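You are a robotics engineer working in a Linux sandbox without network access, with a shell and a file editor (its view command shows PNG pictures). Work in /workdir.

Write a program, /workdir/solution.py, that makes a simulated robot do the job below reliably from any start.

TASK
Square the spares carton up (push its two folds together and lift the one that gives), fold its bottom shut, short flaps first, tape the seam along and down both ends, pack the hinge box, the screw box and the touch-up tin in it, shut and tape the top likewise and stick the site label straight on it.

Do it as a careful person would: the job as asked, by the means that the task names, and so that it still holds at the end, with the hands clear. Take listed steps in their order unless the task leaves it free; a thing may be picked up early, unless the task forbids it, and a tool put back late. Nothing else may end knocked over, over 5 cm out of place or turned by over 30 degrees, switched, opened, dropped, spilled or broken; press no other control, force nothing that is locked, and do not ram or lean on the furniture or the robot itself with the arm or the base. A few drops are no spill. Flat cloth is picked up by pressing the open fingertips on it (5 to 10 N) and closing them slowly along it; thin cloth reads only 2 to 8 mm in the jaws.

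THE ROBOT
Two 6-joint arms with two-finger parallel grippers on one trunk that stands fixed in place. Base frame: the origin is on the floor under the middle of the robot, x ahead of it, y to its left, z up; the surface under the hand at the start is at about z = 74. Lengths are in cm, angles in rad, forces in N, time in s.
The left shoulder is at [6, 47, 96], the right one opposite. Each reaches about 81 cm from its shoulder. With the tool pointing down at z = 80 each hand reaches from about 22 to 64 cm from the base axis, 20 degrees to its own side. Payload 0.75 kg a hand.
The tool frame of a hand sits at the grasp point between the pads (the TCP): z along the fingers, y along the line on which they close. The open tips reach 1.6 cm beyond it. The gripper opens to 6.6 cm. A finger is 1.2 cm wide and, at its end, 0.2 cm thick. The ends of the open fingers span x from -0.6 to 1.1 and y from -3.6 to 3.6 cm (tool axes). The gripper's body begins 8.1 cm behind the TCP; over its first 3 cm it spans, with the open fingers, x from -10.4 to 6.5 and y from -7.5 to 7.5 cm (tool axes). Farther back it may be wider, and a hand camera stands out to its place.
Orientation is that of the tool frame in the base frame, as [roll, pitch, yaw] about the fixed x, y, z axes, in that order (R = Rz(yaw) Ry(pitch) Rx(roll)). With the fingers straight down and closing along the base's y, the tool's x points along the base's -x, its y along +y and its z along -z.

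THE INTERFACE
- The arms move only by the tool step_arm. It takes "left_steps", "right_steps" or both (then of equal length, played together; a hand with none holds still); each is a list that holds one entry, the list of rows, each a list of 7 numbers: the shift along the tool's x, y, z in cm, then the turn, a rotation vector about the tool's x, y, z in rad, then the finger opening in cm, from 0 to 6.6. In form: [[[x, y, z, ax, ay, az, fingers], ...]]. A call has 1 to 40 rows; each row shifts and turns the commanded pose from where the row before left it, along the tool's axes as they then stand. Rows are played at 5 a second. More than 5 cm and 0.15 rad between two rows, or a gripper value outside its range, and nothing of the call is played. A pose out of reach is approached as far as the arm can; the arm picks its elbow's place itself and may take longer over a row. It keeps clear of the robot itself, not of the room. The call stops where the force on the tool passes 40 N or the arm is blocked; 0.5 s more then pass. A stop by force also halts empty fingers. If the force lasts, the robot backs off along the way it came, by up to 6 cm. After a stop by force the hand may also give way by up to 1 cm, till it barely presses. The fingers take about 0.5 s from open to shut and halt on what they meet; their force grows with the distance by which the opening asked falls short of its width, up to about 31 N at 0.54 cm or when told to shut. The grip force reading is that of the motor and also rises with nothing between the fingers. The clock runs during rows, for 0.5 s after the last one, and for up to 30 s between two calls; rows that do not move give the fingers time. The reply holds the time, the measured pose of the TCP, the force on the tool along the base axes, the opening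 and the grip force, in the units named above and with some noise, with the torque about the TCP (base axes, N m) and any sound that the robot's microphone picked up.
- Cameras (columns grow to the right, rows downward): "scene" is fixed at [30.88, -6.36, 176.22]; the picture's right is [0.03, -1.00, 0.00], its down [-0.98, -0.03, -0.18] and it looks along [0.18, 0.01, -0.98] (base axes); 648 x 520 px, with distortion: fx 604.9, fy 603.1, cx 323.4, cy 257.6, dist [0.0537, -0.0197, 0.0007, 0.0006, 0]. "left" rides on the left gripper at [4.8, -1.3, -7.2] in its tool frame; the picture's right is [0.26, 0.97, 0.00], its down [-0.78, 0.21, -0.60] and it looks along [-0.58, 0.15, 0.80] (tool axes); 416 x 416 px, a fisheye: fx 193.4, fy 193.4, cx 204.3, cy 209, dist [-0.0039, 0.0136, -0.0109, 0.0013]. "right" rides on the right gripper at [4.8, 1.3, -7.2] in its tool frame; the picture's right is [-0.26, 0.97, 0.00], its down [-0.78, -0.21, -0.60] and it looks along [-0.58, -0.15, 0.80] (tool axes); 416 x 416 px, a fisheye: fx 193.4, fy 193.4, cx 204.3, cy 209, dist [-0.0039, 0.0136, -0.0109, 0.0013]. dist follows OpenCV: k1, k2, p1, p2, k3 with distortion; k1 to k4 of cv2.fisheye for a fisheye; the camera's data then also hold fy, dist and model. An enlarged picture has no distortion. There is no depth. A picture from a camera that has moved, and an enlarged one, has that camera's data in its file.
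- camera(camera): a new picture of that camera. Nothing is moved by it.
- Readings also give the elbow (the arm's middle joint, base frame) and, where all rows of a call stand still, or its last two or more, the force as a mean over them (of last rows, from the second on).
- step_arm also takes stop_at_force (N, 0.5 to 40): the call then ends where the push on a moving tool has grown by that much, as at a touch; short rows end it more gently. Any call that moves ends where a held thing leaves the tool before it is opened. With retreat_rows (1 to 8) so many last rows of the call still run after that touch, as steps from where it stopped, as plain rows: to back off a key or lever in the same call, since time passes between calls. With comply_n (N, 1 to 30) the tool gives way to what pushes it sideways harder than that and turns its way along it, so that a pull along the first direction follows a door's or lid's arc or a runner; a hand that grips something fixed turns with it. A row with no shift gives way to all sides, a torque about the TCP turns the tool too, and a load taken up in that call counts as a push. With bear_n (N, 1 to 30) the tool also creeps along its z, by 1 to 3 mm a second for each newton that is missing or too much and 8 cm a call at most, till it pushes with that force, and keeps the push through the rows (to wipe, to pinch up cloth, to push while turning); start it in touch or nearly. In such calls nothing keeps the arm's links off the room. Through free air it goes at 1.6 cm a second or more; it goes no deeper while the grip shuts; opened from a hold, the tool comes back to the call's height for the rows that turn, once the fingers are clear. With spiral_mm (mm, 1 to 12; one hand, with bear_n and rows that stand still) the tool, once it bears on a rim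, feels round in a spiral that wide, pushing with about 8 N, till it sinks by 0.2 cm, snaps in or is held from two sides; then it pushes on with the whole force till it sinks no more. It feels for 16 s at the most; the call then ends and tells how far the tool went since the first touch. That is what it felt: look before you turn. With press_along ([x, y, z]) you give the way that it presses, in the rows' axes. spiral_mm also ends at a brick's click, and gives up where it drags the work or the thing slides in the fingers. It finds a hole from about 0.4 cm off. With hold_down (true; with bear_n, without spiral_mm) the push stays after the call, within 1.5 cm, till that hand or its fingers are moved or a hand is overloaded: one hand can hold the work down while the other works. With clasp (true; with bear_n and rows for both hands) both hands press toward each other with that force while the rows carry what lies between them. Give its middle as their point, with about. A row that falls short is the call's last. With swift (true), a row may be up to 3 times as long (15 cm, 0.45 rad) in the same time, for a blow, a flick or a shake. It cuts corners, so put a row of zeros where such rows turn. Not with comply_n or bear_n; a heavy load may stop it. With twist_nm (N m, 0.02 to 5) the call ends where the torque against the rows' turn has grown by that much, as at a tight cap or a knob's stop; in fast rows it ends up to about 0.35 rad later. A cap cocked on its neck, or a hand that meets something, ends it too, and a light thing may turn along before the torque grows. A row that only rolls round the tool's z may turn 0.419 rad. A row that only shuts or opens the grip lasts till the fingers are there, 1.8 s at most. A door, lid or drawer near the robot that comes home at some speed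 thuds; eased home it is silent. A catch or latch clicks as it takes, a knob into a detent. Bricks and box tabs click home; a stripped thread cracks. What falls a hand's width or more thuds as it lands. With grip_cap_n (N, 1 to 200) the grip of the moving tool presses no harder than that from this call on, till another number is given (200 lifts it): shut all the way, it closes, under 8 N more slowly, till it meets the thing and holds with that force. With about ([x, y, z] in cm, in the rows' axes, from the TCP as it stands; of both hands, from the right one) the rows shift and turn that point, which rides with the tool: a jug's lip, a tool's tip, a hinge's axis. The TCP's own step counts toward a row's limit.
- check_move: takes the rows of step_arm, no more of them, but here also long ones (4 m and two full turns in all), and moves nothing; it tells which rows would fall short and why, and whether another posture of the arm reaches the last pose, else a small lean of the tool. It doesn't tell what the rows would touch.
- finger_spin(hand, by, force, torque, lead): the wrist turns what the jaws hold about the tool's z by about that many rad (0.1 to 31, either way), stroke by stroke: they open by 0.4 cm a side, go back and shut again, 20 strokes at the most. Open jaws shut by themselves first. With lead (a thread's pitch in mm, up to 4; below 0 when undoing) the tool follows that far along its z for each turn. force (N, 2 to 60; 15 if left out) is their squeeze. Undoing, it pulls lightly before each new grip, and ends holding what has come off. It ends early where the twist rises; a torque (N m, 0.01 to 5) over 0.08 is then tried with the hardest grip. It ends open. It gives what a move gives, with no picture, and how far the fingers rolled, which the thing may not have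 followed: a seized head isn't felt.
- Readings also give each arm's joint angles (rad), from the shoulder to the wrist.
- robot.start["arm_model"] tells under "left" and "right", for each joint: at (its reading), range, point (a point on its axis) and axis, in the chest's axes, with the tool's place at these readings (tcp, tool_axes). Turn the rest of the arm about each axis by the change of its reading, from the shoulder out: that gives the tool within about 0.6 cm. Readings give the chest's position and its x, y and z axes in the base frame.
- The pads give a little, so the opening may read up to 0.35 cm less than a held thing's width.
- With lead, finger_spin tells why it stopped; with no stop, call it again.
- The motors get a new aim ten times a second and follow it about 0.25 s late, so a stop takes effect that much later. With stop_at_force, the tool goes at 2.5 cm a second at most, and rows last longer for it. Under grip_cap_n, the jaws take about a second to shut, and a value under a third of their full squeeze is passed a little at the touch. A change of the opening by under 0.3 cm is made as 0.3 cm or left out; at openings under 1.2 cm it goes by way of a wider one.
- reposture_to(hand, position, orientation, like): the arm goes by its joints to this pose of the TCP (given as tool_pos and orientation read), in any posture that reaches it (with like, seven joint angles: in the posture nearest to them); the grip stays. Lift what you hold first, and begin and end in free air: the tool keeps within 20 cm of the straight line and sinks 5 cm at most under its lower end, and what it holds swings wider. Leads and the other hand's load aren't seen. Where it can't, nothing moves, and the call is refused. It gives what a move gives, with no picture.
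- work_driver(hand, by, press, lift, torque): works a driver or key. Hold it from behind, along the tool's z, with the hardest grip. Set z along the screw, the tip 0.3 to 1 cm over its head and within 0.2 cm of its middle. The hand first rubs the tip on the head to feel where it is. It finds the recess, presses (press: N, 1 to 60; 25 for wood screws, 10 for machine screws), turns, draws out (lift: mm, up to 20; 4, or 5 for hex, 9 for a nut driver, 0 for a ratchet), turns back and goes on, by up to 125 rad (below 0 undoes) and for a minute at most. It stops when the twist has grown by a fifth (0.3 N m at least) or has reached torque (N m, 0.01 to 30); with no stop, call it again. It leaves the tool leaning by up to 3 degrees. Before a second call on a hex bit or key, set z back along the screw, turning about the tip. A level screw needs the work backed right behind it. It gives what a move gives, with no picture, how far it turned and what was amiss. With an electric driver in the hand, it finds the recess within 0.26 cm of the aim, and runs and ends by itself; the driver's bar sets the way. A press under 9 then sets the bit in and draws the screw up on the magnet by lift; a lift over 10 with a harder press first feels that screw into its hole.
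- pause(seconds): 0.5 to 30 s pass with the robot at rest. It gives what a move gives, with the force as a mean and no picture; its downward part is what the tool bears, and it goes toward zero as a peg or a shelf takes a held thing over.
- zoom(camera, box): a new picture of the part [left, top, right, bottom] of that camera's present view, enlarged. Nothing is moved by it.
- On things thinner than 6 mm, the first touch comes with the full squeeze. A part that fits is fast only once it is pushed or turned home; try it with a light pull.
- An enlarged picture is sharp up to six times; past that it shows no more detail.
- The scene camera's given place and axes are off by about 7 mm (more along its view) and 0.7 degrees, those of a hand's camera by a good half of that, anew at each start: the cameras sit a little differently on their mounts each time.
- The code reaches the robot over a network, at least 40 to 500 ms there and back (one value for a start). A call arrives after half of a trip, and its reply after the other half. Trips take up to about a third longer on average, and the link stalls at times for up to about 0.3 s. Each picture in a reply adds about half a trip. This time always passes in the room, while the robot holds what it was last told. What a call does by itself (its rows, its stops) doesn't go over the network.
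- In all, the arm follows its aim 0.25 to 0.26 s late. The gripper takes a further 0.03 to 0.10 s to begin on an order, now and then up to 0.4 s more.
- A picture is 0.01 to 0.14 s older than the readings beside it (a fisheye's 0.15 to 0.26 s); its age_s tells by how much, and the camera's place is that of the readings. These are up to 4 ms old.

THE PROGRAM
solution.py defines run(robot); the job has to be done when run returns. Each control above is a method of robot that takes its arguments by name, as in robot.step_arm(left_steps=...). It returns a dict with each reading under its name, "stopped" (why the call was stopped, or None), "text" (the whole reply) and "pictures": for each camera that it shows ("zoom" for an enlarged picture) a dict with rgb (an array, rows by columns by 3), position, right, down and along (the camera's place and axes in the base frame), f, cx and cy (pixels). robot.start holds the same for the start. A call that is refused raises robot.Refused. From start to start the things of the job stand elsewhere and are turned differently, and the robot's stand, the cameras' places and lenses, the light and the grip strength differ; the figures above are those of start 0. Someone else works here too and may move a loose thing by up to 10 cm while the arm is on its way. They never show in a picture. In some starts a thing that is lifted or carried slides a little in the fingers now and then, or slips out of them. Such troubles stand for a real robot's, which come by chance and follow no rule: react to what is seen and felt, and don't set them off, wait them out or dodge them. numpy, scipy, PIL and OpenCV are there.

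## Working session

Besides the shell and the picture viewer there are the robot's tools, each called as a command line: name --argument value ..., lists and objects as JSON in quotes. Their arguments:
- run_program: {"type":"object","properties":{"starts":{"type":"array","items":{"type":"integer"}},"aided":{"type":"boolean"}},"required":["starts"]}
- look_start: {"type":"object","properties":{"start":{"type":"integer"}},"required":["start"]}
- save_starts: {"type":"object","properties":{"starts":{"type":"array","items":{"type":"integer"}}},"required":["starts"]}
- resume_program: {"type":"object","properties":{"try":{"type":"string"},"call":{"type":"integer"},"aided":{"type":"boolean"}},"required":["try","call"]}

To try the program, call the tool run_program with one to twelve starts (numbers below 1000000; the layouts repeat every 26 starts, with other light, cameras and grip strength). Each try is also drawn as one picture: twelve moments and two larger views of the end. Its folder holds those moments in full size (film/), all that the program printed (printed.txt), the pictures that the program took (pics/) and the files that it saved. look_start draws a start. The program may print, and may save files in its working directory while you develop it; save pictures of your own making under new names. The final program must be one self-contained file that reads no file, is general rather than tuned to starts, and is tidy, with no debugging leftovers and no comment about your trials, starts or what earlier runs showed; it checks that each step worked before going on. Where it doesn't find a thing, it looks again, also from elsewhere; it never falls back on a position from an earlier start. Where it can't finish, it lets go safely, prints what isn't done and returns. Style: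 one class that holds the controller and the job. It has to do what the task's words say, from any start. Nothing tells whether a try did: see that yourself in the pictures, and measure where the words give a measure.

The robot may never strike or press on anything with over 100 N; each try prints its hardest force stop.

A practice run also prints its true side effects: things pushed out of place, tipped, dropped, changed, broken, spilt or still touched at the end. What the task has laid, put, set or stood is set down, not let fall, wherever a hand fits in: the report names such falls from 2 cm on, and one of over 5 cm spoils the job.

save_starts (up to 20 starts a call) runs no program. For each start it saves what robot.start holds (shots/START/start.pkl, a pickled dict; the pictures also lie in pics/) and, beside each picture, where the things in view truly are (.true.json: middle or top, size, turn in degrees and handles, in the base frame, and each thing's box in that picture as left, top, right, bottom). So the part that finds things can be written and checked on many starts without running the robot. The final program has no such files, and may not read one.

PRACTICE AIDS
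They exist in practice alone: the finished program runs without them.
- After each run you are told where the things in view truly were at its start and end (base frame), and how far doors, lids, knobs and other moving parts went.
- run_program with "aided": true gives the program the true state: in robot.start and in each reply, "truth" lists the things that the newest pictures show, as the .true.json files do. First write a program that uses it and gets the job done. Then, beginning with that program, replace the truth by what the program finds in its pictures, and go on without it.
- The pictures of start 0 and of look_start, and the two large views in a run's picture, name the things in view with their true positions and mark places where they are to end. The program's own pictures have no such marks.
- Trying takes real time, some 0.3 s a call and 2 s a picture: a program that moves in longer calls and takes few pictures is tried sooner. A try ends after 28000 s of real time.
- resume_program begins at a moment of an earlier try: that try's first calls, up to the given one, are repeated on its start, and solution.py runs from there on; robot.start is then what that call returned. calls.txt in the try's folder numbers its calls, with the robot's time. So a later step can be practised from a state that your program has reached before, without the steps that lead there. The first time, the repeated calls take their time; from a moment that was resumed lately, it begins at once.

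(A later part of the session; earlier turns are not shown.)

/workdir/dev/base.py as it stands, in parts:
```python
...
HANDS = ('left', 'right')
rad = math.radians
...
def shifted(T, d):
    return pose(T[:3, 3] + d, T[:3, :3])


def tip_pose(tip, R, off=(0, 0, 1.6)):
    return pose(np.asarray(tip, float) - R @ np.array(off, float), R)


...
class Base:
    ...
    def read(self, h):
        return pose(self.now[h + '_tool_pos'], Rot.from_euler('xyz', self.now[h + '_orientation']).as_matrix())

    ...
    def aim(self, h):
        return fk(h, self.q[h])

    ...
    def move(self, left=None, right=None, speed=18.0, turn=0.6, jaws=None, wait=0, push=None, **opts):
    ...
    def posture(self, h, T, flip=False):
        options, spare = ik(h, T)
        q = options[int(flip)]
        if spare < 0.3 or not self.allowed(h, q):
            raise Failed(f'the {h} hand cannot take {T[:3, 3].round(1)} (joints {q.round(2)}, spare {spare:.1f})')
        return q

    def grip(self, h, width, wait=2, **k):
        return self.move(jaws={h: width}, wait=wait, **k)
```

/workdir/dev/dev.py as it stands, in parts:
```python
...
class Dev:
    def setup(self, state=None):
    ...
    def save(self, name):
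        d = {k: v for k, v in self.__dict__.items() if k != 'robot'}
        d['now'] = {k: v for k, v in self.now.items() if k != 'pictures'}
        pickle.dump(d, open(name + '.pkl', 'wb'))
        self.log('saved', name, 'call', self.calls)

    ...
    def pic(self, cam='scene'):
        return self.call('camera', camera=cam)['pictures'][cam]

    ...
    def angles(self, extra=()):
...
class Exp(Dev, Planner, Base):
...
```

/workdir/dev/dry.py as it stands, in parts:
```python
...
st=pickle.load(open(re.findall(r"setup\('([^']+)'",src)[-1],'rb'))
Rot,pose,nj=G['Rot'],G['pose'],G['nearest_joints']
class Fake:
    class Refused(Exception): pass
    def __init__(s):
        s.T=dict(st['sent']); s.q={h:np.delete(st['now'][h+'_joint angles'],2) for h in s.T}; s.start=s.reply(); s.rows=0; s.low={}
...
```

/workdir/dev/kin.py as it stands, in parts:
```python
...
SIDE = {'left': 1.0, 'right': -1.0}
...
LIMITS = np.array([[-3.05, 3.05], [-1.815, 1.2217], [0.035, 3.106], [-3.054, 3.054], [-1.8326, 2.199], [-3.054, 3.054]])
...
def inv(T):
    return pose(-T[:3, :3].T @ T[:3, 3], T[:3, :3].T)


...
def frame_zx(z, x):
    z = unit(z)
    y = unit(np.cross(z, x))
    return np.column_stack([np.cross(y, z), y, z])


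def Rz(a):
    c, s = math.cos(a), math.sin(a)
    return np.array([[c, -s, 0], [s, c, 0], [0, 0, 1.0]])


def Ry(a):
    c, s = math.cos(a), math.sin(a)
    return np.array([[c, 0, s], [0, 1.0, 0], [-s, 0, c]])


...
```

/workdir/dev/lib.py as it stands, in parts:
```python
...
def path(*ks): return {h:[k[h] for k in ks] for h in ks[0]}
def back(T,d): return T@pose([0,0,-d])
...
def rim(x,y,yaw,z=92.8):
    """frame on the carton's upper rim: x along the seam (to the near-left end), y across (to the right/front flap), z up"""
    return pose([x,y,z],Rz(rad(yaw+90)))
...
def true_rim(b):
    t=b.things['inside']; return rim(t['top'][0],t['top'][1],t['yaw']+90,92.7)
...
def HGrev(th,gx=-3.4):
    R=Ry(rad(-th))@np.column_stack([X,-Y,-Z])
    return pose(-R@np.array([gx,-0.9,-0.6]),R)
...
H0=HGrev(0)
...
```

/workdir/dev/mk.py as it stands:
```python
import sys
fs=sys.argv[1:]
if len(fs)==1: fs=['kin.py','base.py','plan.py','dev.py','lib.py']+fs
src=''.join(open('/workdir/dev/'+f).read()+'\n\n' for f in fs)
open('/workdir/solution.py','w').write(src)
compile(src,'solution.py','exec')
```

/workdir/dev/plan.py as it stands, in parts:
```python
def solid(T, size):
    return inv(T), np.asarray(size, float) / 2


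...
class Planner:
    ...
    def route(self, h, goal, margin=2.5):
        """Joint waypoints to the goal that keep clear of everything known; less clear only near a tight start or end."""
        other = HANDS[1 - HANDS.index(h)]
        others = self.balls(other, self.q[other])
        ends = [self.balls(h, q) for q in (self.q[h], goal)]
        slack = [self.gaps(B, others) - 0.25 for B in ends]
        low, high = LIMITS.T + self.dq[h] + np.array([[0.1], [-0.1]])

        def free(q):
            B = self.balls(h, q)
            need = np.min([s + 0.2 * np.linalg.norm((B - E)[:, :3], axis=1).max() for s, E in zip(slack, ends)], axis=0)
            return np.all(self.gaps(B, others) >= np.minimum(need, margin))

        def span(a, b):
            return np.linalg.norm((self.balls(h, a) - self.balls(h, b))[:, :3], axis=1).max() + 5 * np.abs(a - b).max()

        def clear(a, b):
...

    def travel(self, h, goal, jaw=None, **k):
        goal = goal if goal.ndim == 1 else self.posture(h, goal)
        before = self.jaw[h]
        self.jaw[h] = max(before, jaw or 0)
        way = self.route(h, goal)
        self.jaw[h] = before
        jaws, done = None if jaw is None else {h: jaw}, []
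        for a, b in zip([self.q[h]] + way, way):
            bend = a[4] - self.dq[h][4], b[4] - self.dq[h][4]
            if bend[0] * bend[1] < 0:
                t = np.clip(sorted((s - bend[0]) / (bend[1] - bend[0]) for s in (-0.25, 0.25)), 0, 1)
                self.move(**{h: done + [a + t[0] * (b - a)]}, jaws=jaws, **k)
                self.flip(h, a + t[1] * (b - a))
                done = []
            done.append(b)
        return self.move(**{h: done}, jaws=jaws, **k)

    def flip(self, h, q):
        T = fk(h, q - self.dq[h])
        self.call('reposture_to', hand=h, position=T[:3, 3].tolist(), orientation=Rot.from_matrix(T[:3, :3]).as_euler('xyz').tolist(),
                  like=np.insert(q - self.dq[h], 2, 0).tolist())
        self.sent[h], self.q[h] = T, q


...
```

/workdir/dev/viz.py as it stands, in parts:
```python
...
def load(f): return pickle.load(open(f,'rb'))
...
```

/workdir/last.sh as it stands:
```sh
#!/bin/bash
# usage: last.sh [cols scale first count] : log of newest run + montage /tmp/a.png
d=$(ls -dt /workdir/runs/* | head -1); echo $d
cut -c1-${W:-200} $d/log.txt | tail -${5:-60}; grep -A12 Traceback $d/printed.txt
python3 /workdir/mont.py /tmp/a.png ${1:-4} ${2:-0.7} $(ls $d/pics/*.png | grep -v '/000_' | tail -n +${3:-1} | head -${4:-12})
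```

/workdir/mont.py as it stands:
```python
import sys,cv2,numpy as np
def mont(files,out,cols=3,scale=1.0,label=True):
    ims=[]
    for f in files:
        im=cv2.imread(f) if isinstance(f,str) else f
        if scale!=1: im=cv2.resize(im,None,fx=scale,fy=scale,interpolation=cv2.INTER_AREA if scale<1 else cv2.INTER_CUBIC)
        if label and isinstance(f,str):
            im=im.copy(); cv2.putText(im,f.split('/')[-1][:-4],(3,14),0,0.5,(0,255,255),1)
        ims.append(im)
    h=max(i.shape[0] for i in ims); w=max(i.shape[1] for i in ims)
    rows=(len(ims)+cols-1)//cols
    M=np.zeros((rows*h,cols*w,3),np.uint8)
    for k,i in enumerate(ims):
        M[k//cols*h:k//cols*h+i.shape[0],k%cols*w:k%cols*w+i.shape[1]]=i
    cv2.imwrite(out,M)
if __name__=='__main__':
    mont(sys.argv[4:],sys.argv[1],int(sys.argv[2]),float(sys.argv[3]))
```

```bash
cd /workdir; ./last.sh 3 0.9 2 12
```

```text
/workdir/runs/049_start26
[178] a30 f0 roller e,c,z 15.1 -0.4 -1.0  F [ 0. -1. -1.] w2.18
  NOTE 179 heard: rip
[179] a28 f5 roller e,c,z 13.5 -0.2 -0.7  F [ 4. -0.  0.] w2.18
  NOTE 180 heard: rip
[180] a28 f5 roller e,c,z 13.4 -0.2 -2.2  F [ 6. -0. -1.] w2.18
[181] a28 f5 roller e,c,z 13.2 -0.3 -3.6  F [ 5. -1. -1.] w2.2
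  NOTE 182 heard: rip
[182] a28 f5 roller e,c,z 13.2 -0.3 -5.0  F [ 5. -2. -1.] w2.2
[183] a28 f5 roller e,c,z 13.2 -0.3 -6.6  F [ 6. -1. -0.] w2.2
[184] a28 f5 roller e,c,z 13.2 -0.3 -8.1  F [ 5. -2.  0.] w2.2
[185] down roller e,c,z 13.2 -0.3 -8.1  F [ 5. -2.  0.] w2.2 in gun frame: centre [0.2 0.7 0.7] handle [-9.2 -0.8  0.5] age 0
  tight down right {'mast': -1.3}
saved g4 call 185
[186] a35 f5 roller e,c,z 13.2 -0.5 -8.1  F [  6.  -5. -10.] w2.21
[187] a41 f5 roller e,c,z 13.0 -0.5 -8.1  F [ 6. -6. -8.] w2.22
[188] a47 f5 roller e,c,z 13.3 -0.2 -7.8  F [ 8. -5. -7.] w2.22
[189] a53 f5 roller e,c,z 14.1 -0.1 -7.6  F [10. -6. -4.] w2.22
[190] a59 f5 roller e,c,z 14.8 0.1 -7.4  F [12. -4. -1.] w2.22
[191] tipped roller e,c,z 14.8 0.1 -7.4  F [12. -4. -1.] w2.22 in gun frame: centre [0.2 0.5 0.8] handle [-9.2 -0.8  0.4] age 0
[192] a55 f0 roller e,c,z 15.6 -0.3 -8.3  F [-2.  5. -2.] w2.22
[193] a50 f0 roller e,c,z 17.1 -0.4 -8.3  F [-2.  4. -2.] w2.22
[194] a50 f0 roller e,c,z 19.1 -0.5 -8.4  F [-2.  5. -1.] w2.22
  NOTE 195 heard: snap
[195] a50 f0 roller e,c,z 21.0 -0.6 -8.3  F [-3.  5. -2.] w2.22
[196] a70 f0 roller e,c,z 10.1 -0.5 4.5  F [-1. -1. -8.] w2.22
[197] off roller e,c,z 10.1 -0.5 4.5  F [-1. -1. -8.] w2.22 in gun frame: centre [0.2 0.5 0.8] handle [-9.3 -0.9  0.5] age 0
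  tight off left {'arm': 1.4}
  tight off right {'arm': 1.4}
saved g5 call 197
```

View /tmp/a.png

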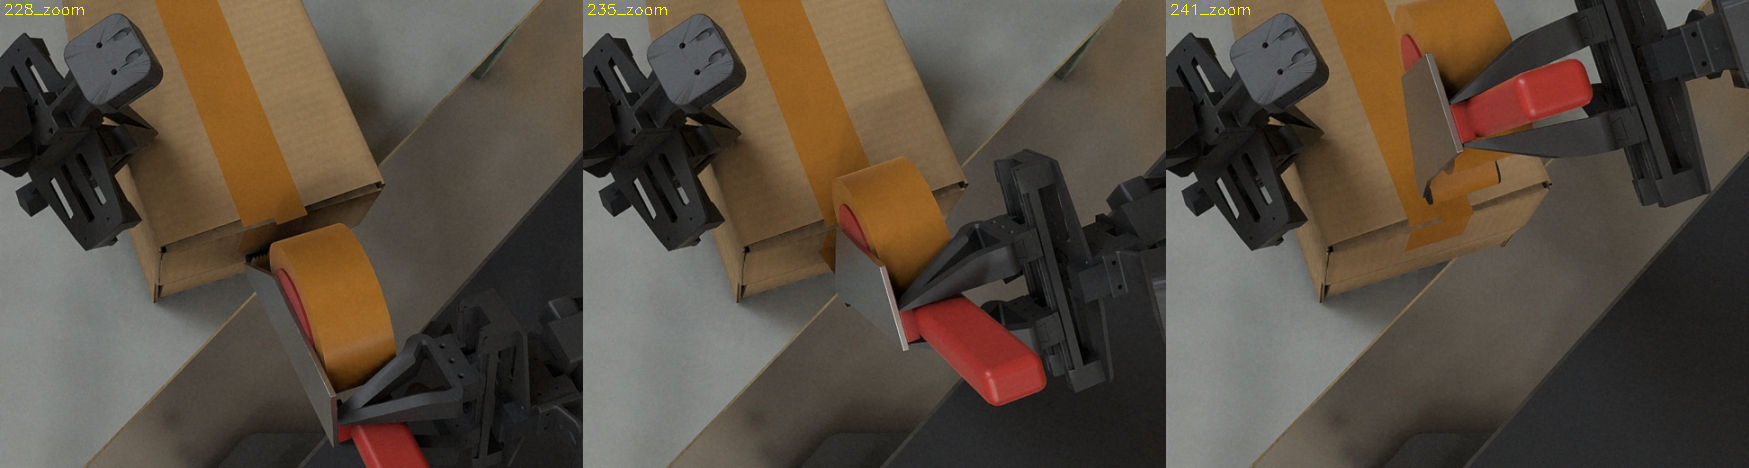

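```bash
cd /workdir
cat dev/layouts.py | head -30; python3 dev/layouts.py 2>&1 | head -40
```

```text
import json,glob,math,numpy as np,cv2
def things(s):
    out={}
    for f in glob.glob(f'/workdir/shots/{s}/pics/*.true.json'):
        for t in json.load(open(f))['things']: out[t['name'].replace('spares carton ','')]=t
    return out
if __name__=='__main__':
  for s in range(26):
    T=things(s); r=f'{s:2d} '
    for n in T:
        pass
    i=T.get('inside'); 
    if i:
        th=math.radians(i['yaw']+90); r+=f"C({i['top'][0]+4.5*math.cos(th):.0f},{i['top'][1]+4.5*math.sin(th):.0f},{i['yaw']+90:.0f}) "
    for n,t in sorted(T.items()):
        if 'centre' in t and 'moves' not in t and n not in('site label','spares carton'):
            r+=f"{n.split()[0][:4]}({t['centre'][0]:.0f},{t['centre'][1]:.0f},{t['yaw']:.0f}) "
    print(r)
 0 C(50,-12,0) hing(46,22,-91) labe(63,13,-90) scre(46,9,-115) touc(34,9,-113) 
 1 C(45,-2,0) hing(38,16,174) labe(58,23,-90) scre(29,33,3) touc(29,24,175) 
 2 C(36,-10,8) hing(44,36,156) labe(56,21,-96) scre(33,20,-94) touc(56,10,86) 
 3 C(42,-7,-12) hing(42,26,-65) labe(59,17,-104) scre(39,42,171) touc(30,20,22) 
 4 C(44,-11,15) hing(45,18,-83) labe(61,15,-97) scre(32,14,-46) touc(33,23,87) 
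 5 C(37,-19,2) hing(44,7,-87) labe(55,13,-87) scre(34,4,-132) touc(36,21,161) 
 6 C(39,-19,27) hing(47,8,71) labe(63,10,-90) red(42,-60,6) scre(38,5,178) touc(33,17,60) 
 7 C(48,-14,-9) hing(43,16,116) labe(58,13,-90) scre(30,7,-31) touc(32,24,-74) 
 8 C(45,-9,19) hing(47,30,-106) labe(56,15,-91) scre(32,16,173) touc(30,31,-164) 
 9 C(44,-4,-16) cart(75,-10,-90) hing(37,25,-12) labe(53,23,-90) scre(42,34,91) touc(32,34,-15) 
10 C(45,-12,0) hing(45,9,98) labe(58,13,-90) scre(38,25,-87) touc(29,16,-62) 
11 C(44,-16,-12) cart(70,-26,-92) hing(43,10,118) scre(32,5,148) touc(32,16,82) 
12 C(55,-20,-1) hing(45,0,-90) scre(47,12,-82) touc(57,18,-37) 
13 C(46,-10,14) hing(56,34,-68) labe(64,14,-84) scre(47,15,-63) touc(45,31,-94) 
14 C(43,-7,-1) hing(44,24,-46) labe(58,13,-90) scre(45,12,-92) touc(30,23,79) 
15 C(47,-8,5) hing(44,15,9) labe(64,16,-109) red(46,-48,31) scre(47,27,173) touc(30,13,10) 
16 C(33,-15,37) hing(42,28,26) labe(58,11,-58) red(40,-57,16) scre(29,4,88) touc(33,12,-63) 
17 C(44,-12,-4) hing(43,11,74) labe(62,12,-99) scre(32,8,-57) touc(46,26,-175) 
18 C(41,-12,36) hing(45,17,-96) labe(61,20,-95) scre(34,12,-124) touc(33,21,-146) 
19 C(37,-19,-16) cart(77,-31,-83) hing(39,15,-115) labe(54,8,-82) red(43,-57,0) scre(39,1,-79) touc(29,2,103) 
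20 C(50,-6,0) hing(48,18,-87) labe(63,18,-90) scre(34,12,170) touc(48,30,-25) 
21 C(45,-16,0) hing(43,3,21) labe(58,8,-90) red(46,-58,5) scre(30,-0,-119) touc(30,17,47) 
22 C(41,-4,4) hing(43,20,78) labe(56,27,-103) scre(31,22,-116) touc(36,38,120) 
23 C(52,-27,-36) cart(84,-25,-94) hing(43,7,93) labe(58,1,-95) scre(36,-8,-65) touc(32,5,14) 
24 C(46,-7,11) hing(52,27,124) labe(67,19,-90) scre(42,13,-167) touc(38,27,-78) 
25 C(52,-18,6) hing(47,5,-82) labe(60,16,-85) scre(38,17,88) touc(39,9,6) 
```

```bash
cd /workdir/dev; for f in e15 e17 e18 e19 e20; do echo "== $f"; cat $f.py; done
```

```text
== e15
def run(robot):
    b=Exp(robot).setup('/workdir/runs/015_start26/s3.pkl')
    def look(tag,cam='right'): b.st(tag,'r'); b.pic(cam); b.angles()
    b.move(right=shifted(b.aim('right'),-0.3*Y),left=shifted(b.aim('left'),2*Y+1*Z),speed=3)
    b.move(left=shifted(b.aim('left'),18*Y-4*X+20*Z)); b.pic()
    O,u,v=frame_of(b)
    def RR(a): return frame_zx(-Z*math.cos(a)+v*math.sin(a), v)
    def arc(ph,a=28,r=16.7,out=0):
        f=rad(ph); n=-math.sin(f)*v-math.cos(f)*Z
        return tip_pose(O+(-12-r*math.cos(f))*v+(0.4+r*math.sin(f))*Z+out*n,RR(rad(a)),(0.6,0,1.6))
    b.move(right=[arc(a) for a in np.linspace(90,120,5)],speed=6); look('over 120')
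    b.move(right=[arc(a,out=0.2) for a in np.linspace(120,140,4)],speed=6); look('over 140')
    b.save('s4')
    b.move(right=[arc(a,r=15,out=0.6) for a in np.linspace(135,120,3)],speed=6); look('back 120')
    for a in (105,90,75,60):
        b.move(right=arc(a,r=15,out=0.6,a=45),speed=6); look(f'back {a}')
    b.pic(); b.angles(); b.save('s5')
== e17
def run(robot):
    b=Exp(robot).setup('/workdir/runs/023_start26/s5.pkl')
    O,u,v=frame_of(b); O=np.array([45.9,-8.8,74])
    def look(tag,cam='scene'): b.st(tag); b.pic(cam); b.angles()
    W={h:wall_frame(h,O,u,v,76) for h in HANDS}
    G={h:pose(flap_grip(h,W[h],38,-2.5,0)[:3,3],flap_grip(h,wall_frame(h,O,u,v,90),38,-2.5,0)[:3,:3]) for h in HANDS}
    b.move(right=shifted(b.aim('right'),-3*v+8*Z))
    back=lambda T,d:T@pose([0,0,-d])
    b.move(right=shifted(b.aim('right'),-14*X))
    b.move(**{h:b.posture(h,shifted(back(G[h],6),SIDE[h]*6*v+12*Z)) for h in HANDS},jaws={h:3.5 for h in HANDS})
    b.move(**{h:back(G[h],6) for h in HANDS}); look('before','left'); b.pic('right')
    b.move(**G,speed=6)
    b.move(jaws={h:0 for h in HANDS},wait=3); look('pinched')
    b.save('s6')
    def at(x,y,z,th,g,yaw=0): return {h:flap_grip(h,pose([x,y,z],Rz(rad(yaw))@Ry(rad(th))),38,-2.5,g) for h in HANDS}
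    def path(*ks): return {h:[k[h] for k in ks] for h in HANDS}
    b.move(**at(45,-7,86,0,-10,-5),speed=5); look('lifted')
    b.move(**path(*[at(42,-2,76+13.7*math.sin(rad(t))+8.9*math.cos(rad(t)),t,-20) for t in (15,30,45)]),speed=10); look('45')
    b.move(**path(*[at(42,-2,76+13.7*math.sin(rad(t))+8.9*math.cos(rad(t)),t,-20) for t in (60,75,90)]),speed=10); look('90')
    b.move(**at(42,-2,87.8,90,-20),speed=4); look('down')
    b.save('s7')
    b.move(jaws={h:3.0 for h in HANDS},wait=3); look('open')
    b.save('s8')
== e18
def run(robot):
    b=Exp(robot).setup('/workdir/runs/027_start26/s6.pkl')
    def look(tag,cam='scene'): b.st(tag); b.pic(cam); b.angles()
    def at(x,y,z,th,g,yaw=0,sk=0):
        out={}
        for h in HANDS:
            C=pose([x,y,z],Rz(rad(yaw))@Ry(rad(th))); W=pose([0,SIDE[h]*12,0])
            out[h]=flap_grip(h,C@W@pose([0,0,0],Rx(rad(-sk)))@inv(W),38,-2.5,g)
        return out
    def path(*ks): return {h:[k[h] for k in ks] for h in HANDS}
    b.move(**at(45,-7,86,0,-10,-5),speed=5)
    b.move(**path(*[at(max(37,44-t/7),-2,76+13.7*math.sin(rad(t))+8.9*math.cos(rad(t)),t,-20) for t in (15,30,45,60,75,90)],at(40,-2,89,90,-20)),speed=10); look('90')
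    b.move(**at(40,-2,87.8,90,-20),speed=4); look('down')
    b.save('s7')
    b.move(**at(40,-2,87.8,90,-5),speed=4)
    b.move(jaws={h:4.0 for h in HANDS},wait=3); look('open')
    b.save('s8')
== e19
def run(robot):
    b=Exp(robot).setup('/workdir/runs/028_start26/s8.pkl')
    def look(tag,cam='scene'): b.st(tag); b.pic(cam); b.angles()
    G=lambda C,g=-5:{'left':flap_grip('left',C,38,-2.5,g),'right':flap_grip('right',C,-22,2.5,g,7)}
    C=stand(40.2,-2.3,-1)
    b.move(right=[flap_grip('right',C,20,-2.5,-5,9.5),flap_grip('right',C,-22,2.5,-5,10.5),G(C)['right']])
    b.move(jaws={h:0 for h in HANDS},wait=3); look('pinched')
    b.move(**path(G(stand(40.2,-2.3,-1,89)),*[G(stand(40.2+2*t,-2.3-9*t,70*t,89)) for t in (0.25,0.5,0.75,1)]),speed=10); look('yawed')
    C=stand(42.2,-11.3,70,87.9)
    b.move(**G(C),speed=4); b.move(jaws={h:3 for h in HANDS},wait=3)
    b.move(**{h:back(b.aim(h),6) for h in HANDS}); look('free')
    b.save('s9')
== e20
def run(robot):
    b=Exp(robot).setup('/workdir/runs/028_start26/s8.pkl')
    def look(tag,cam='scene'): b.st(tag); b.pic(cam); b.angles()
    C=stand(40.2,-2.3,-1)
    b.move(**{h:flap_grip(h,C,25,-2.5,-20,11.5) for h in HANDS})
    P=lambda g,lean,r=6.5:{h:flap_push(h,C,g,r,lean) for h in HANDS}
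    b.move(**{h:b.posture(h,P(-30,35,10)[h]) for h in HANDS},jaws={h:3 for h in HANDS})
    b.move(**P(-20,35)); look('ready')
    b.save('s9')
    b.move(**path(*[P(g,35-g/9) for g in range(0,91,15)]),speed=10); look('90')
    b.move(**path(*[P(g,25) for g in (75,60,45,30)]),speed=8); look('off')
    b.move(**path(*[P(g,25) for g in range(45,121,15)]),speed=10); look('120')
    b.move(**path(*[P(g,25) for g in (105,90,75,60)]),speed=8); look('off')
    b.move(**path(*[P(g,20) for g in range(75,141,15)]),speed=10); look('135')
    b.move(**path(*[P(g,20) for g in (120,105,90,75,60)]),speed=8); look('off')
    b.save('s10')
```

```bash
cd /workdir/dev; cat >> lib.py <<'EOF'
def clasper(h,B,rho,t,gap=0.0):
    """B: box frame at the pivot (x along seam, y to the right, z up at the start); rho: roll about y; t: tilt of the hand toward box +z"""
    s=-SIDE[h]*Y; t=rad(t)
    R=frame_zx(-s*math.cos(t)-Z*math.sin(t),Z)
    return B@pose([0,0,0],Ry(rad(rho)))@tip_pose(s*(8.9+gap+0.6*abs(math.sin(t))),R)
def drop_gun(b):
    b.load['right']=np.zeros((0,4)); b.point['right']=np.array([0,0,1.6]); b.weight['right']=(0.0,np.zeros(3))
EOF
cat > e38.py <<'EOF'
def run(robot):
    b=Exp(robot).setup('/workdir/runs/049_start26/g5.pkl')
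    K=true_rim(b); E=K[:3,0]; C=-K[:3,1]
    def look(tag): b.st(tag); b.pic(); b.angles(('red tape gun',))
    b.move(left=back(b.aim('left'),7),push={'left':0*Z})
    G=pose([50.9,-53.3,76.9],Rz(rad(5))); T=G@inv(H0)
    b.travel('right',shifted(T,10*Z)); b.move(right=shifted(T,0.3*Z),speed=6); drop_gun(b); b.move(right=T); b.grip('right',5.5); b.move(right=shifted(T,10*Z)); look('gun back')
    b.solids['gun']=solid(G,[31,13,6])
    b.save('f0')
    B=K@pose([0,0,-6.5]); SG=1
    for h in HANDS: b.travel(h,clasper(h,B,0,35,3),5.5)
    b.move(**{h:clasper(h,B,0,35) for h in HANDS},speed=5); b.move(push={h:-7*SIDE[h]*C for h in HANDS}); look('clasped')
    def at(x,y,yaw,z,rho,t): return {h:clasper(h,rim(x,y,yaw,z),SG*rho,t) for h in HANDS}
    def go(ks,yaw,**k): b.move(**path(*ks),push={h:7*SIDE[h]*rim(0,0,yaw)[:3,1] for h in HANDS},**k)
    go([at(42,-12,64,93,0,35)],64,speed=6); look('lifted')
    go([at(42,-12,64,93,r,35*math.cos(rad(r))) for r in range(15,91,15)],64,speed=10); look('90')
    go([at(42,-12,64,93,r,40*math.cos(rad(r))) for r in range(105,181,15)],64,speed=10); look('180')
    go([at(43,-11,60,84,180,-40),at(43,-11,60,80.5,180,-40)],60,speed=6); look('down')
    b.move(**{h:clasper(h,rim(43,-11,60,80.5),SG*180,-40,3) for h in HANDS},push={h:0*Z for h in HANDS},speed=6); look('free')
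    b.save('f1')
EOF
for sg in 1 -1; do sed -i "s/SG=-\?1/SG=$sg/" e38.py; python3 mk.py e38.py; python3 dry.py; grep tight /tmp/dry/log.txt; done
```

```text
DRY FAIL ["go([at(42,-12,64,93,r,40*math.cos(rad(r))) for r in range(105,181,15)],64,speed=10); look('180')"] Failed('the left hand cannot reach [46.9 -2.6 93.1] (joints [ 0.57  1.41  0.2   1.52  1.63 -0.29], spare -1.8)')
DRY FAIL ["go([at(42,-12,64,93,r,35*math.cos(rad(r))) for r in range(15,91,15)],64,speed=10); look('90')"] Failed('the left hand cannot reach [46.8 -2.6 93.9] (joints [0.62 1.24 0.2  1.01 1.65 1.99], spare -2.2)')
```

```bash
cd /workdir/dev; sed -i "s/at(42,-12,64,93,0,35)\],64/at(42,-12,64,89,0,35),at(40,-9,80,93,0,35)],80/; s/at(42,-12,64,93,r/at(40,-9,80,93,r/; s/15)\],64,speed=10/15)],80,speed=10/" e38.py; for sg in -1 1; do sed -i "s/SG=-\?1/SG=$sg/" e38.py; python3 mk.py e38.py; python3 dry.py; grep tight /tmp/dry/log.txt; done
```

```text
DRY FAIL ["go([at(40,-9,80,93,r,40*math.cos(rad(r))) for r in range(105,181,15)],80,speed=10); look('180')"] Failed('the left hand cannot reach [41.3  1.5 93.5] (joints [0.7  0.47 1.81 1.94 0.69 3.14], spare 18.7)')
DRY FAIL ["go([at(43,-11,60,84,180,-40),at(43,-11,60,80.5,180,-40)],60,speed=6); look('down')"] Failed('the left hand cannot reach [48.3 -1.9 85. ] (joints [ 0.62  1.34  0.2   0.87  1.52 -1.49], spare -0.8)')
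```

```bash
cd /workdir/dev; sed -i "s/43,-11,60/42,-11,70/g; s/-40)\],60,speed/-40)],70,speed/" e38.py; python3 mk.py e38.py; python3 dry.py; grep tight /tmp/dry/log.txt
```

```text
dry ok, least spare/limit/j5 {'left': array([0.93, 0.05, 0.66]), 'right': array([16.77,  0.17,  0.22])}
```

resume_program --try "049_start26" --call 197 --aided true

```text
start 26: the program crashed; ended at 309 s after 3 calls; force stops 0; side effects: site tape gun is still touched; picture: runs/050_start26/film.png
truly, at the start (base frame, cm): spares carton middle [50.0, -11.5, 74.2], turned -90.0 degrees; hinge box middle [45.9, 22.0, 75.8], turned -91.0 degrees; spares carton inside top [45.5, -11.5, 82.8], turned -90.0 degrees; screw box middle [46.3, 9.3, 75.9], turned -115.0 degrees; touch-up tin middle [33.6, 8.6, 76.0], turned -113.0 degrees; site label middle [60.5, 13.0, 81.5], turned -90.0 degrees; spares carton back bottom flap middle [40.6, -28.5, 75.2], turned to 0.0 degrees (shut 90.0, open 0.0); spares carton back wall middle [50.0, -28.5, 75.2], turned to 178.0 degrees (shut 90.0, open 0.0); spares carton front bottom flap middle [40.6, -11.5, 74.2], turned to 0.0 degrees (shut 90.0, open 0.0); spares carton left bottom flap middle [41.0, -8.0, 74.9], turned to 0.0 degrees (shut 90.0, open 0.0); spares carton left wall middle [50.0, -8.0, 74.9], turned to 2.0 degrees (shut 90.0, open 0.0); spares carton back top flap middle [59.4, -28.5, 75.2], turned to 0.0 degrees (shut 90.0, open 0.0); spares carton front top flap middle [59.4, -11.5, 74.2], turned to 0.0 degrees (shut 90.0, open 0.0); spares carton left top flap middle [59.0, -8.0, 74.9], turned to 0.0 degrees (shut 90.0, open 0.0); label feeder middle [63.1, 13.0, 77.7], turned -90.0 degrees;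 red tape gun middle [50.9, -53.3, 76.9], turned 5.0 degrees
truly, at the end (base frame, cm): spares carton middle [37.9, -20.2, 87.6], turned -26.0 degrees; hinge box middle [53.9, 36.2, 75.8], turned -90.0 degrees; spares carton inside top [41.7, -12.5, 92.1], turned -26.0 degrees; screw box middle [43.2, 39.1, 75.9], turned -115.0 degrees; site label middle [60.5, 13.0, 81.5], turned -90.0 degrees; red tape gun middle [32.9, -9.8, 118.3], turned -36.0 degrees; spares carton back bottom flap middle [44.2, -8.8, 92.7], turned to 90.3 degrees (shut 90.0, open 0.0); spares carton back wall middle [46.1, -4.9, 87.6], turned to 92.2 degrees (shut 90.0, open 0.0); spares carton left bottom flap middle [34.9, -9.3, 92.3], turned to 90.0 degrees (shut 90.0, open 0.0); spares carton front bottom flap middle [39.8, -16.4, 92.7], turned to 90.2 degrees (shut 90.0, open 0.0); spares carton right bottom flap middle [49.2, -15.9, 92.3], turned to 90.0 degrees (shut 90.0, open 0.0); spares carton left wall middle [31.1, -7.2, 87.6], turned to 87.8 degrees (shut 90.0, open 0.0); spares carton back top flap middle [46.1, -5.0, 78.3], turned to 1.2 degrees (shut 90.0, open 0.0); spares carton right wall middle [53.0, -17.9, 87.6], turned to 87.8 degrees (shut 90.0, open 0.0); spares carton left top flap middle [31.5, -7.4, 78.7], turned to 5.9 degrees (shut 90.0, open 0.0); spares carton front top flap middle [38.0, -20.2, 78.3], turned to 0.8 degrees (shut 90.0, open 0.0)
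truly, parts that move: spares carton back bottom flap turns from 90 (shut) to 0 (open) degrees: 0 at the start, 0 to 90.3 on the way, 90.3 at the end; spares carton back wall turns from 90 (shut) to 0 (open) degrees: 178 at the start, 92.2 to 178 on the way, 92.2 at the end; spares carton front bottom flap turns from 90 (shut) to 0 (open) degrees: 0 at the start, 0 to 90.3 on the way, 90.2 at the end; spares carton left bottom flap turns from 90 (shut) to 0 (open) degrees: 0 at the start, 0 to 90 on the way, 90 at the end; spares carton left wall turns from 90 (shut) to 0 (open) degrees: 2 at the start, 2 to 87.8 on the way, 87.8 at the end; spares carton back top flap turns from 90 (shut) to 0 (open) degrees: 0 at the start, 0 to 1.2 on the way, 1.2 at the end; spares carton front top flap turns from 90 (shut) to 0 (open) degrees: 0 at the start, 0 to 0.8 on the way, 0.8 at the end; spares carton left top flap turns from 90 (shut) to 0 (open) degrees: 0 at the start, 0 to 5.9 on the way, 5.9 at the end
Traceback (most recent call last):
  File "solution.py", line 635, in run
    b.travel('right',shifted(T,10*Z)); b.move(right=shifted(T,0.3*Z),speed=6); drop_gun(b); b.move(right=T); b.grip('right',5.5); b.move(right=shifted(T,10*Z)); look('gun back')
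    ~~~~~~~~^^^^^^^^^^^^^^^^^^^^^^^^^
  File "solution.py", line 401, in travel
    self.flip(h, a + t[1] * (b - a))
    ~~~~~~~~~^^^^^^^^^^^^^^^^^^^^^^^
  File "solution.py", line 408, in flip
    self.call('reposture_to', hand=h, position=T[:3, 3].tolist(), orientation=Rot.from_matrix(T[:3, :3]).as_euler('xyz').tolist(),
    ~~~~~~~~~^^^^^^^^^^^^^^^^^^^^^^^^^^^^^^^^^^^^^^^^^^^^^^^^^^^^^^^^^^^^^^^^^^^^^^^^^^^^^^^^^^^^^^^^^^^^^^^^^^^^^^^^^^^^^^^^^^^^^
  File "solution.py", line 450, in call
    r = super().call(name, **k)
  File "solution.py", line 168, in call
    r = getattr(self.robot, name)(**k)
Refused: it found no way there; nothing moved
```

```bash
cd /workdir; ./last.sh 4 0.65 2 12
```

```text
/workdir/runs/050_start26
Traceback (most recent call last):
  File "solution.py", line 635, in run
    b.travel('right',shifted(T,10*Z)); b.move(right=shifted(T,0.3*Z),speed=6); drop_gun(b); b.move(right=T); b.grip('right',5.5); b.move(right=shifted(T,10*Z)); look('gun back')
    ~~~~~~~~^^^^^^^^^^^^^^^^^^^^^^^^^
  File "solution.py", line 401, in travel
    self.flip(h, a + t[1] * (b - a))
    ~~~~~~~~~^^^^^^^^^^^^^^^^^^^^^^^
  File "solution.py", line 408, in flip
    self.call('reposture_to', hand=h, position=T[:3, 3].tolist(), orientation=Rot.from_matrix(T[:3, :3]).as_euler('xyz').tolist(),cut: /workdir/runs/050_start26/log.txt: No such file or directory
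Traceback (most recent call last):
  File "/workdir/mont.py", line 17, in <module>
    mont(sys.argv[4:],sys.argv[1],int(sys.argv[2]),float(sys.argv[3]))
    ~~~~^^^^^^^^^^^^^^^^^^^^^^^^^^^^^^^^^^^^^^^^^^^^^^^^^^^^^^^^^^^^^^
  File "/workdir/mont.py", line 10, in mont
    h=max(i.shape[0] for i in ims); w=max(i.shape[1] for i in ims)
ValueError: max() iterable argument is empty
```

View /tmp/a.png

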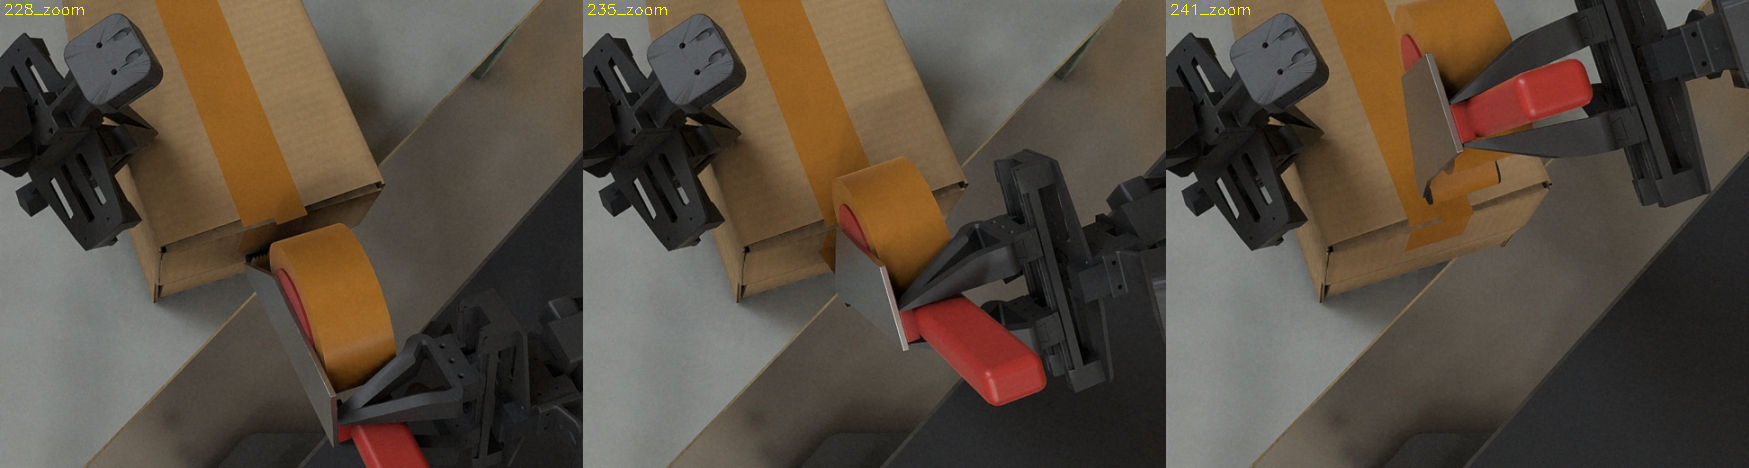

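```bash
cd /workdir/dev; python3 - <<'EOF'
s=open('plan.py').read()
a=s.index("    def travel("); b=s.index("    def flip(")
s=s[:a]+'''    def travel(self, h, goal, jaw=None, **k):
        goal = goal if goal.ndim == 1 else self.posture(h, goal)
        if (goal - self.dq[h])[4] * (self.q[h] - self.dq[h])[4] < 0:
            mean, bend = (goal + self.q[h]) / 2, 0.3 * np.sign(goal[4])
            self.travel(h, np.array([0.35, -0.6, 2.1, mean[3], -bend, mean[5]]), jaw, **k)
            self.flip(h, np.array([0.35, -0.6, 2.1, mean[3], bend, mean[5]]))
        before = self.jaw[h]
        self.jaw[h] = max(before, jaw or 0)
        way = self.route(h, goal)
        self.jaw[h] = before
        return self.move(**{h: way}, jaws=None if jaw is None else {h: jaw}, **k)

'''+s[b:]
s=s.replace("        low, high = LIMITS.T + self.dq[h] + np.array([[0.1], [-0.1]])\n","        low, high = LIMITS.T + self.dq[h] + np.array([[0.1], [-0.1]])\n        (low if goal[4] > 0 else high)[4] = math.copysign(0.25, goal[4])\n")
open('plan.py','w').write(s)
s=open('e38.py').read()
s=s.replace("b.move(left=back(b.aim('left'),7),push={'left':0*Z})","b.move(push={'left':0*Z}); b.move(left=back(b.aim('left'),7))")
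s=s.replace("look('gun back')","look('gun back'); K=true_rim(b)")
open('e38.py','w').write(s)
EOF
python3 mk.py e38.py; python3 dry.py; grep tight /tmp/dry/log.txt
```

```text
dry ok, least spare/limit/j5 {'left': array([0.93, 0.05, 0.66]), 'right': array([16.77,  0.17,  0.29])}
```

resume_program --try "049_start26" --call 197 --aided true

```text
start 26: the program ran to its end; ended at 356 s after 25 calls; force stops 2, the hardest at 44 N; side effects: site carton back is still touched; picture: runs/051_start26/film.png
truly, at the start (base frame, cm): spares carton middle [50.0, -11.5, 74.2], turned -90.0 degrees; hinge box middle [45.9, 22.0, 75.8], turned -91.0 degrees; spares carton inside top [45.5, -11.5, 82.8], turned -90.0 degrees; screw box middle [46.3, 9.3, 75.9], turned -115.0 degrees; touch-up tin middle [33.6, 8.6, 76.0], turned -113.0 degrees; site label middle [60.5, 13.0, 81.5], turned -90.0 degrees; spares carton back bottom flap middle [40.6, -28.5, 75.2], turned to 0.0 degrees (shut 90.0, open 0.0); spares carton back wall middle [50.0, -28.5, 75.2], turned to 178.0 degrees (shut 90.0, open 0.0); spares carton front bottom flap middle [40.6, -11.5, 74.2], turned to 0.0 degrees (shut 90.0, open 0.0); spares carton left bottom flap middle [41.0, -8.0, 74.9], turned to 0.0 degrees (shut 90.0, open 0.0); spares carton left wall middle [50.0, -8.0, 74.9], turned to 2.0 degrees (shut 90.0, open 0.0); spares carton back top flap middle [59.4, -28.5, 75.2], turned to 0.0 degrees (shut 90.0, open 0.0); spares carton front top flap middle [59.4, -11.5, 74.2], turned to 0.0 degrees (shut 90.0, open 0.0); spares carton left top flap middle [59.0, -8.0, 74.9], turned to 0.0 degrees (shut 90.0, open 0.0); label feeder middle [63.1, 13.0, 77.7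], turned -90.0 degrees; red tape gun middle [50.9, -53.3, 76.9], turned 5.0 degrees
truly, at the end (base frame, cm): spares carton middle [45.6, -19.8, 87.6], turned -14.0 degrees; hinge box middle [53.9, 36.2, 75.8], turned -90.0 degrees; spares carton inside top [47.6, -11.4, 92.1], turned -14.0 degrees; screw box middle [43.2, 39.1, 75.9], turned -115.0 degrees; site label middle [60.5, 13.0, 81.5], turned -90.0 degrees; spares carton back bottom flap middle [49.3, -7.3, 92.7], turned to 90.2 degrees (shut 90.0, open 0.0); spares carton back wall middle [50.3, -3.1, 87.6], turned to 92.2 degrees (shut 90.0, open 0.0); spares carton left bottom flap middle [40.3, -9.8, 92.3], turned to 89.9 degrees (shut 90.0, open 0.0); spares carton front top flap middle [45.6, -19.8, 78.3], turned to 1.2 degrees (shut 90.0, open 0.0); spares carton front bottom flap middle [46.6, -15.7, 92.7], turned to 90.2 degrees (shut 90.0, open 0.0); spares carton left wall middle [36.1, -8.6, 87.6], turned to 87.8 degrees (shut 90.0, open 0.0); spares carton left top flap middle [36.5, -8.7, 78.7], turned to 5.9 degrees (shut 90.0, open 0.0); spares carton right bottom flap middle [55.6, -13.2, 92.3], turned to 89.9 degrees (shut 90.0, open 0.0); spares carton back top flap middle [50.3, -3.0, 78.3], turned to -1.3 degrees (shut 90.0, open 0.0); spares carton right wall middle [59.8, -14.4, 87.6], turned to 87.8 degrees (shut 90.0, open 0.0); label feeder middle [63.1, 13.0, 77.7], turned -90.0 degrees
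truly, parts that move: spares carton back bottom flap turns from 90 (shut) to 0 (open) degrees: 0 at the start, 0 to 90.3 on the way, 90.2 at the end; spares carton back wall turns from 90 (shut) to 0 (open) degrees: 178 at the start, 92.2 to 178 on the way, 92.2 at the end; spares carton front bottom flap turns from 90 (shut) to 0 (open) degrees: 0 at the start, 0 to 90.2 on the way, 90.2 at the end; spares carton left bottom flap turns from 90 (shut) to 0 (open) degrees: 0 at the start, 0 to 90 on the way, 89.9 at the end; spares carton left wall turns from 90 (shut) to 0 (open) degrees: 2 at the start, 2 to 87.8 on the way, 87.8 at the end; spares carton back top flap turns from 90 (shut) to 0 (open) degrees: 0 at the start, -1.3 to 2.3 on the way, -1.3 at the end; spares carton front top flap turns from 90 (shut) to 0 (open) degrees: 0 at the start, -1.3 to 1.7 on the way, 1.2 at the end; spares carton left top flap turns from 90 (shut) to 0 (open) degrees: 0 at the start, 0 to 5.9 on the way, 5.9 at the end
```

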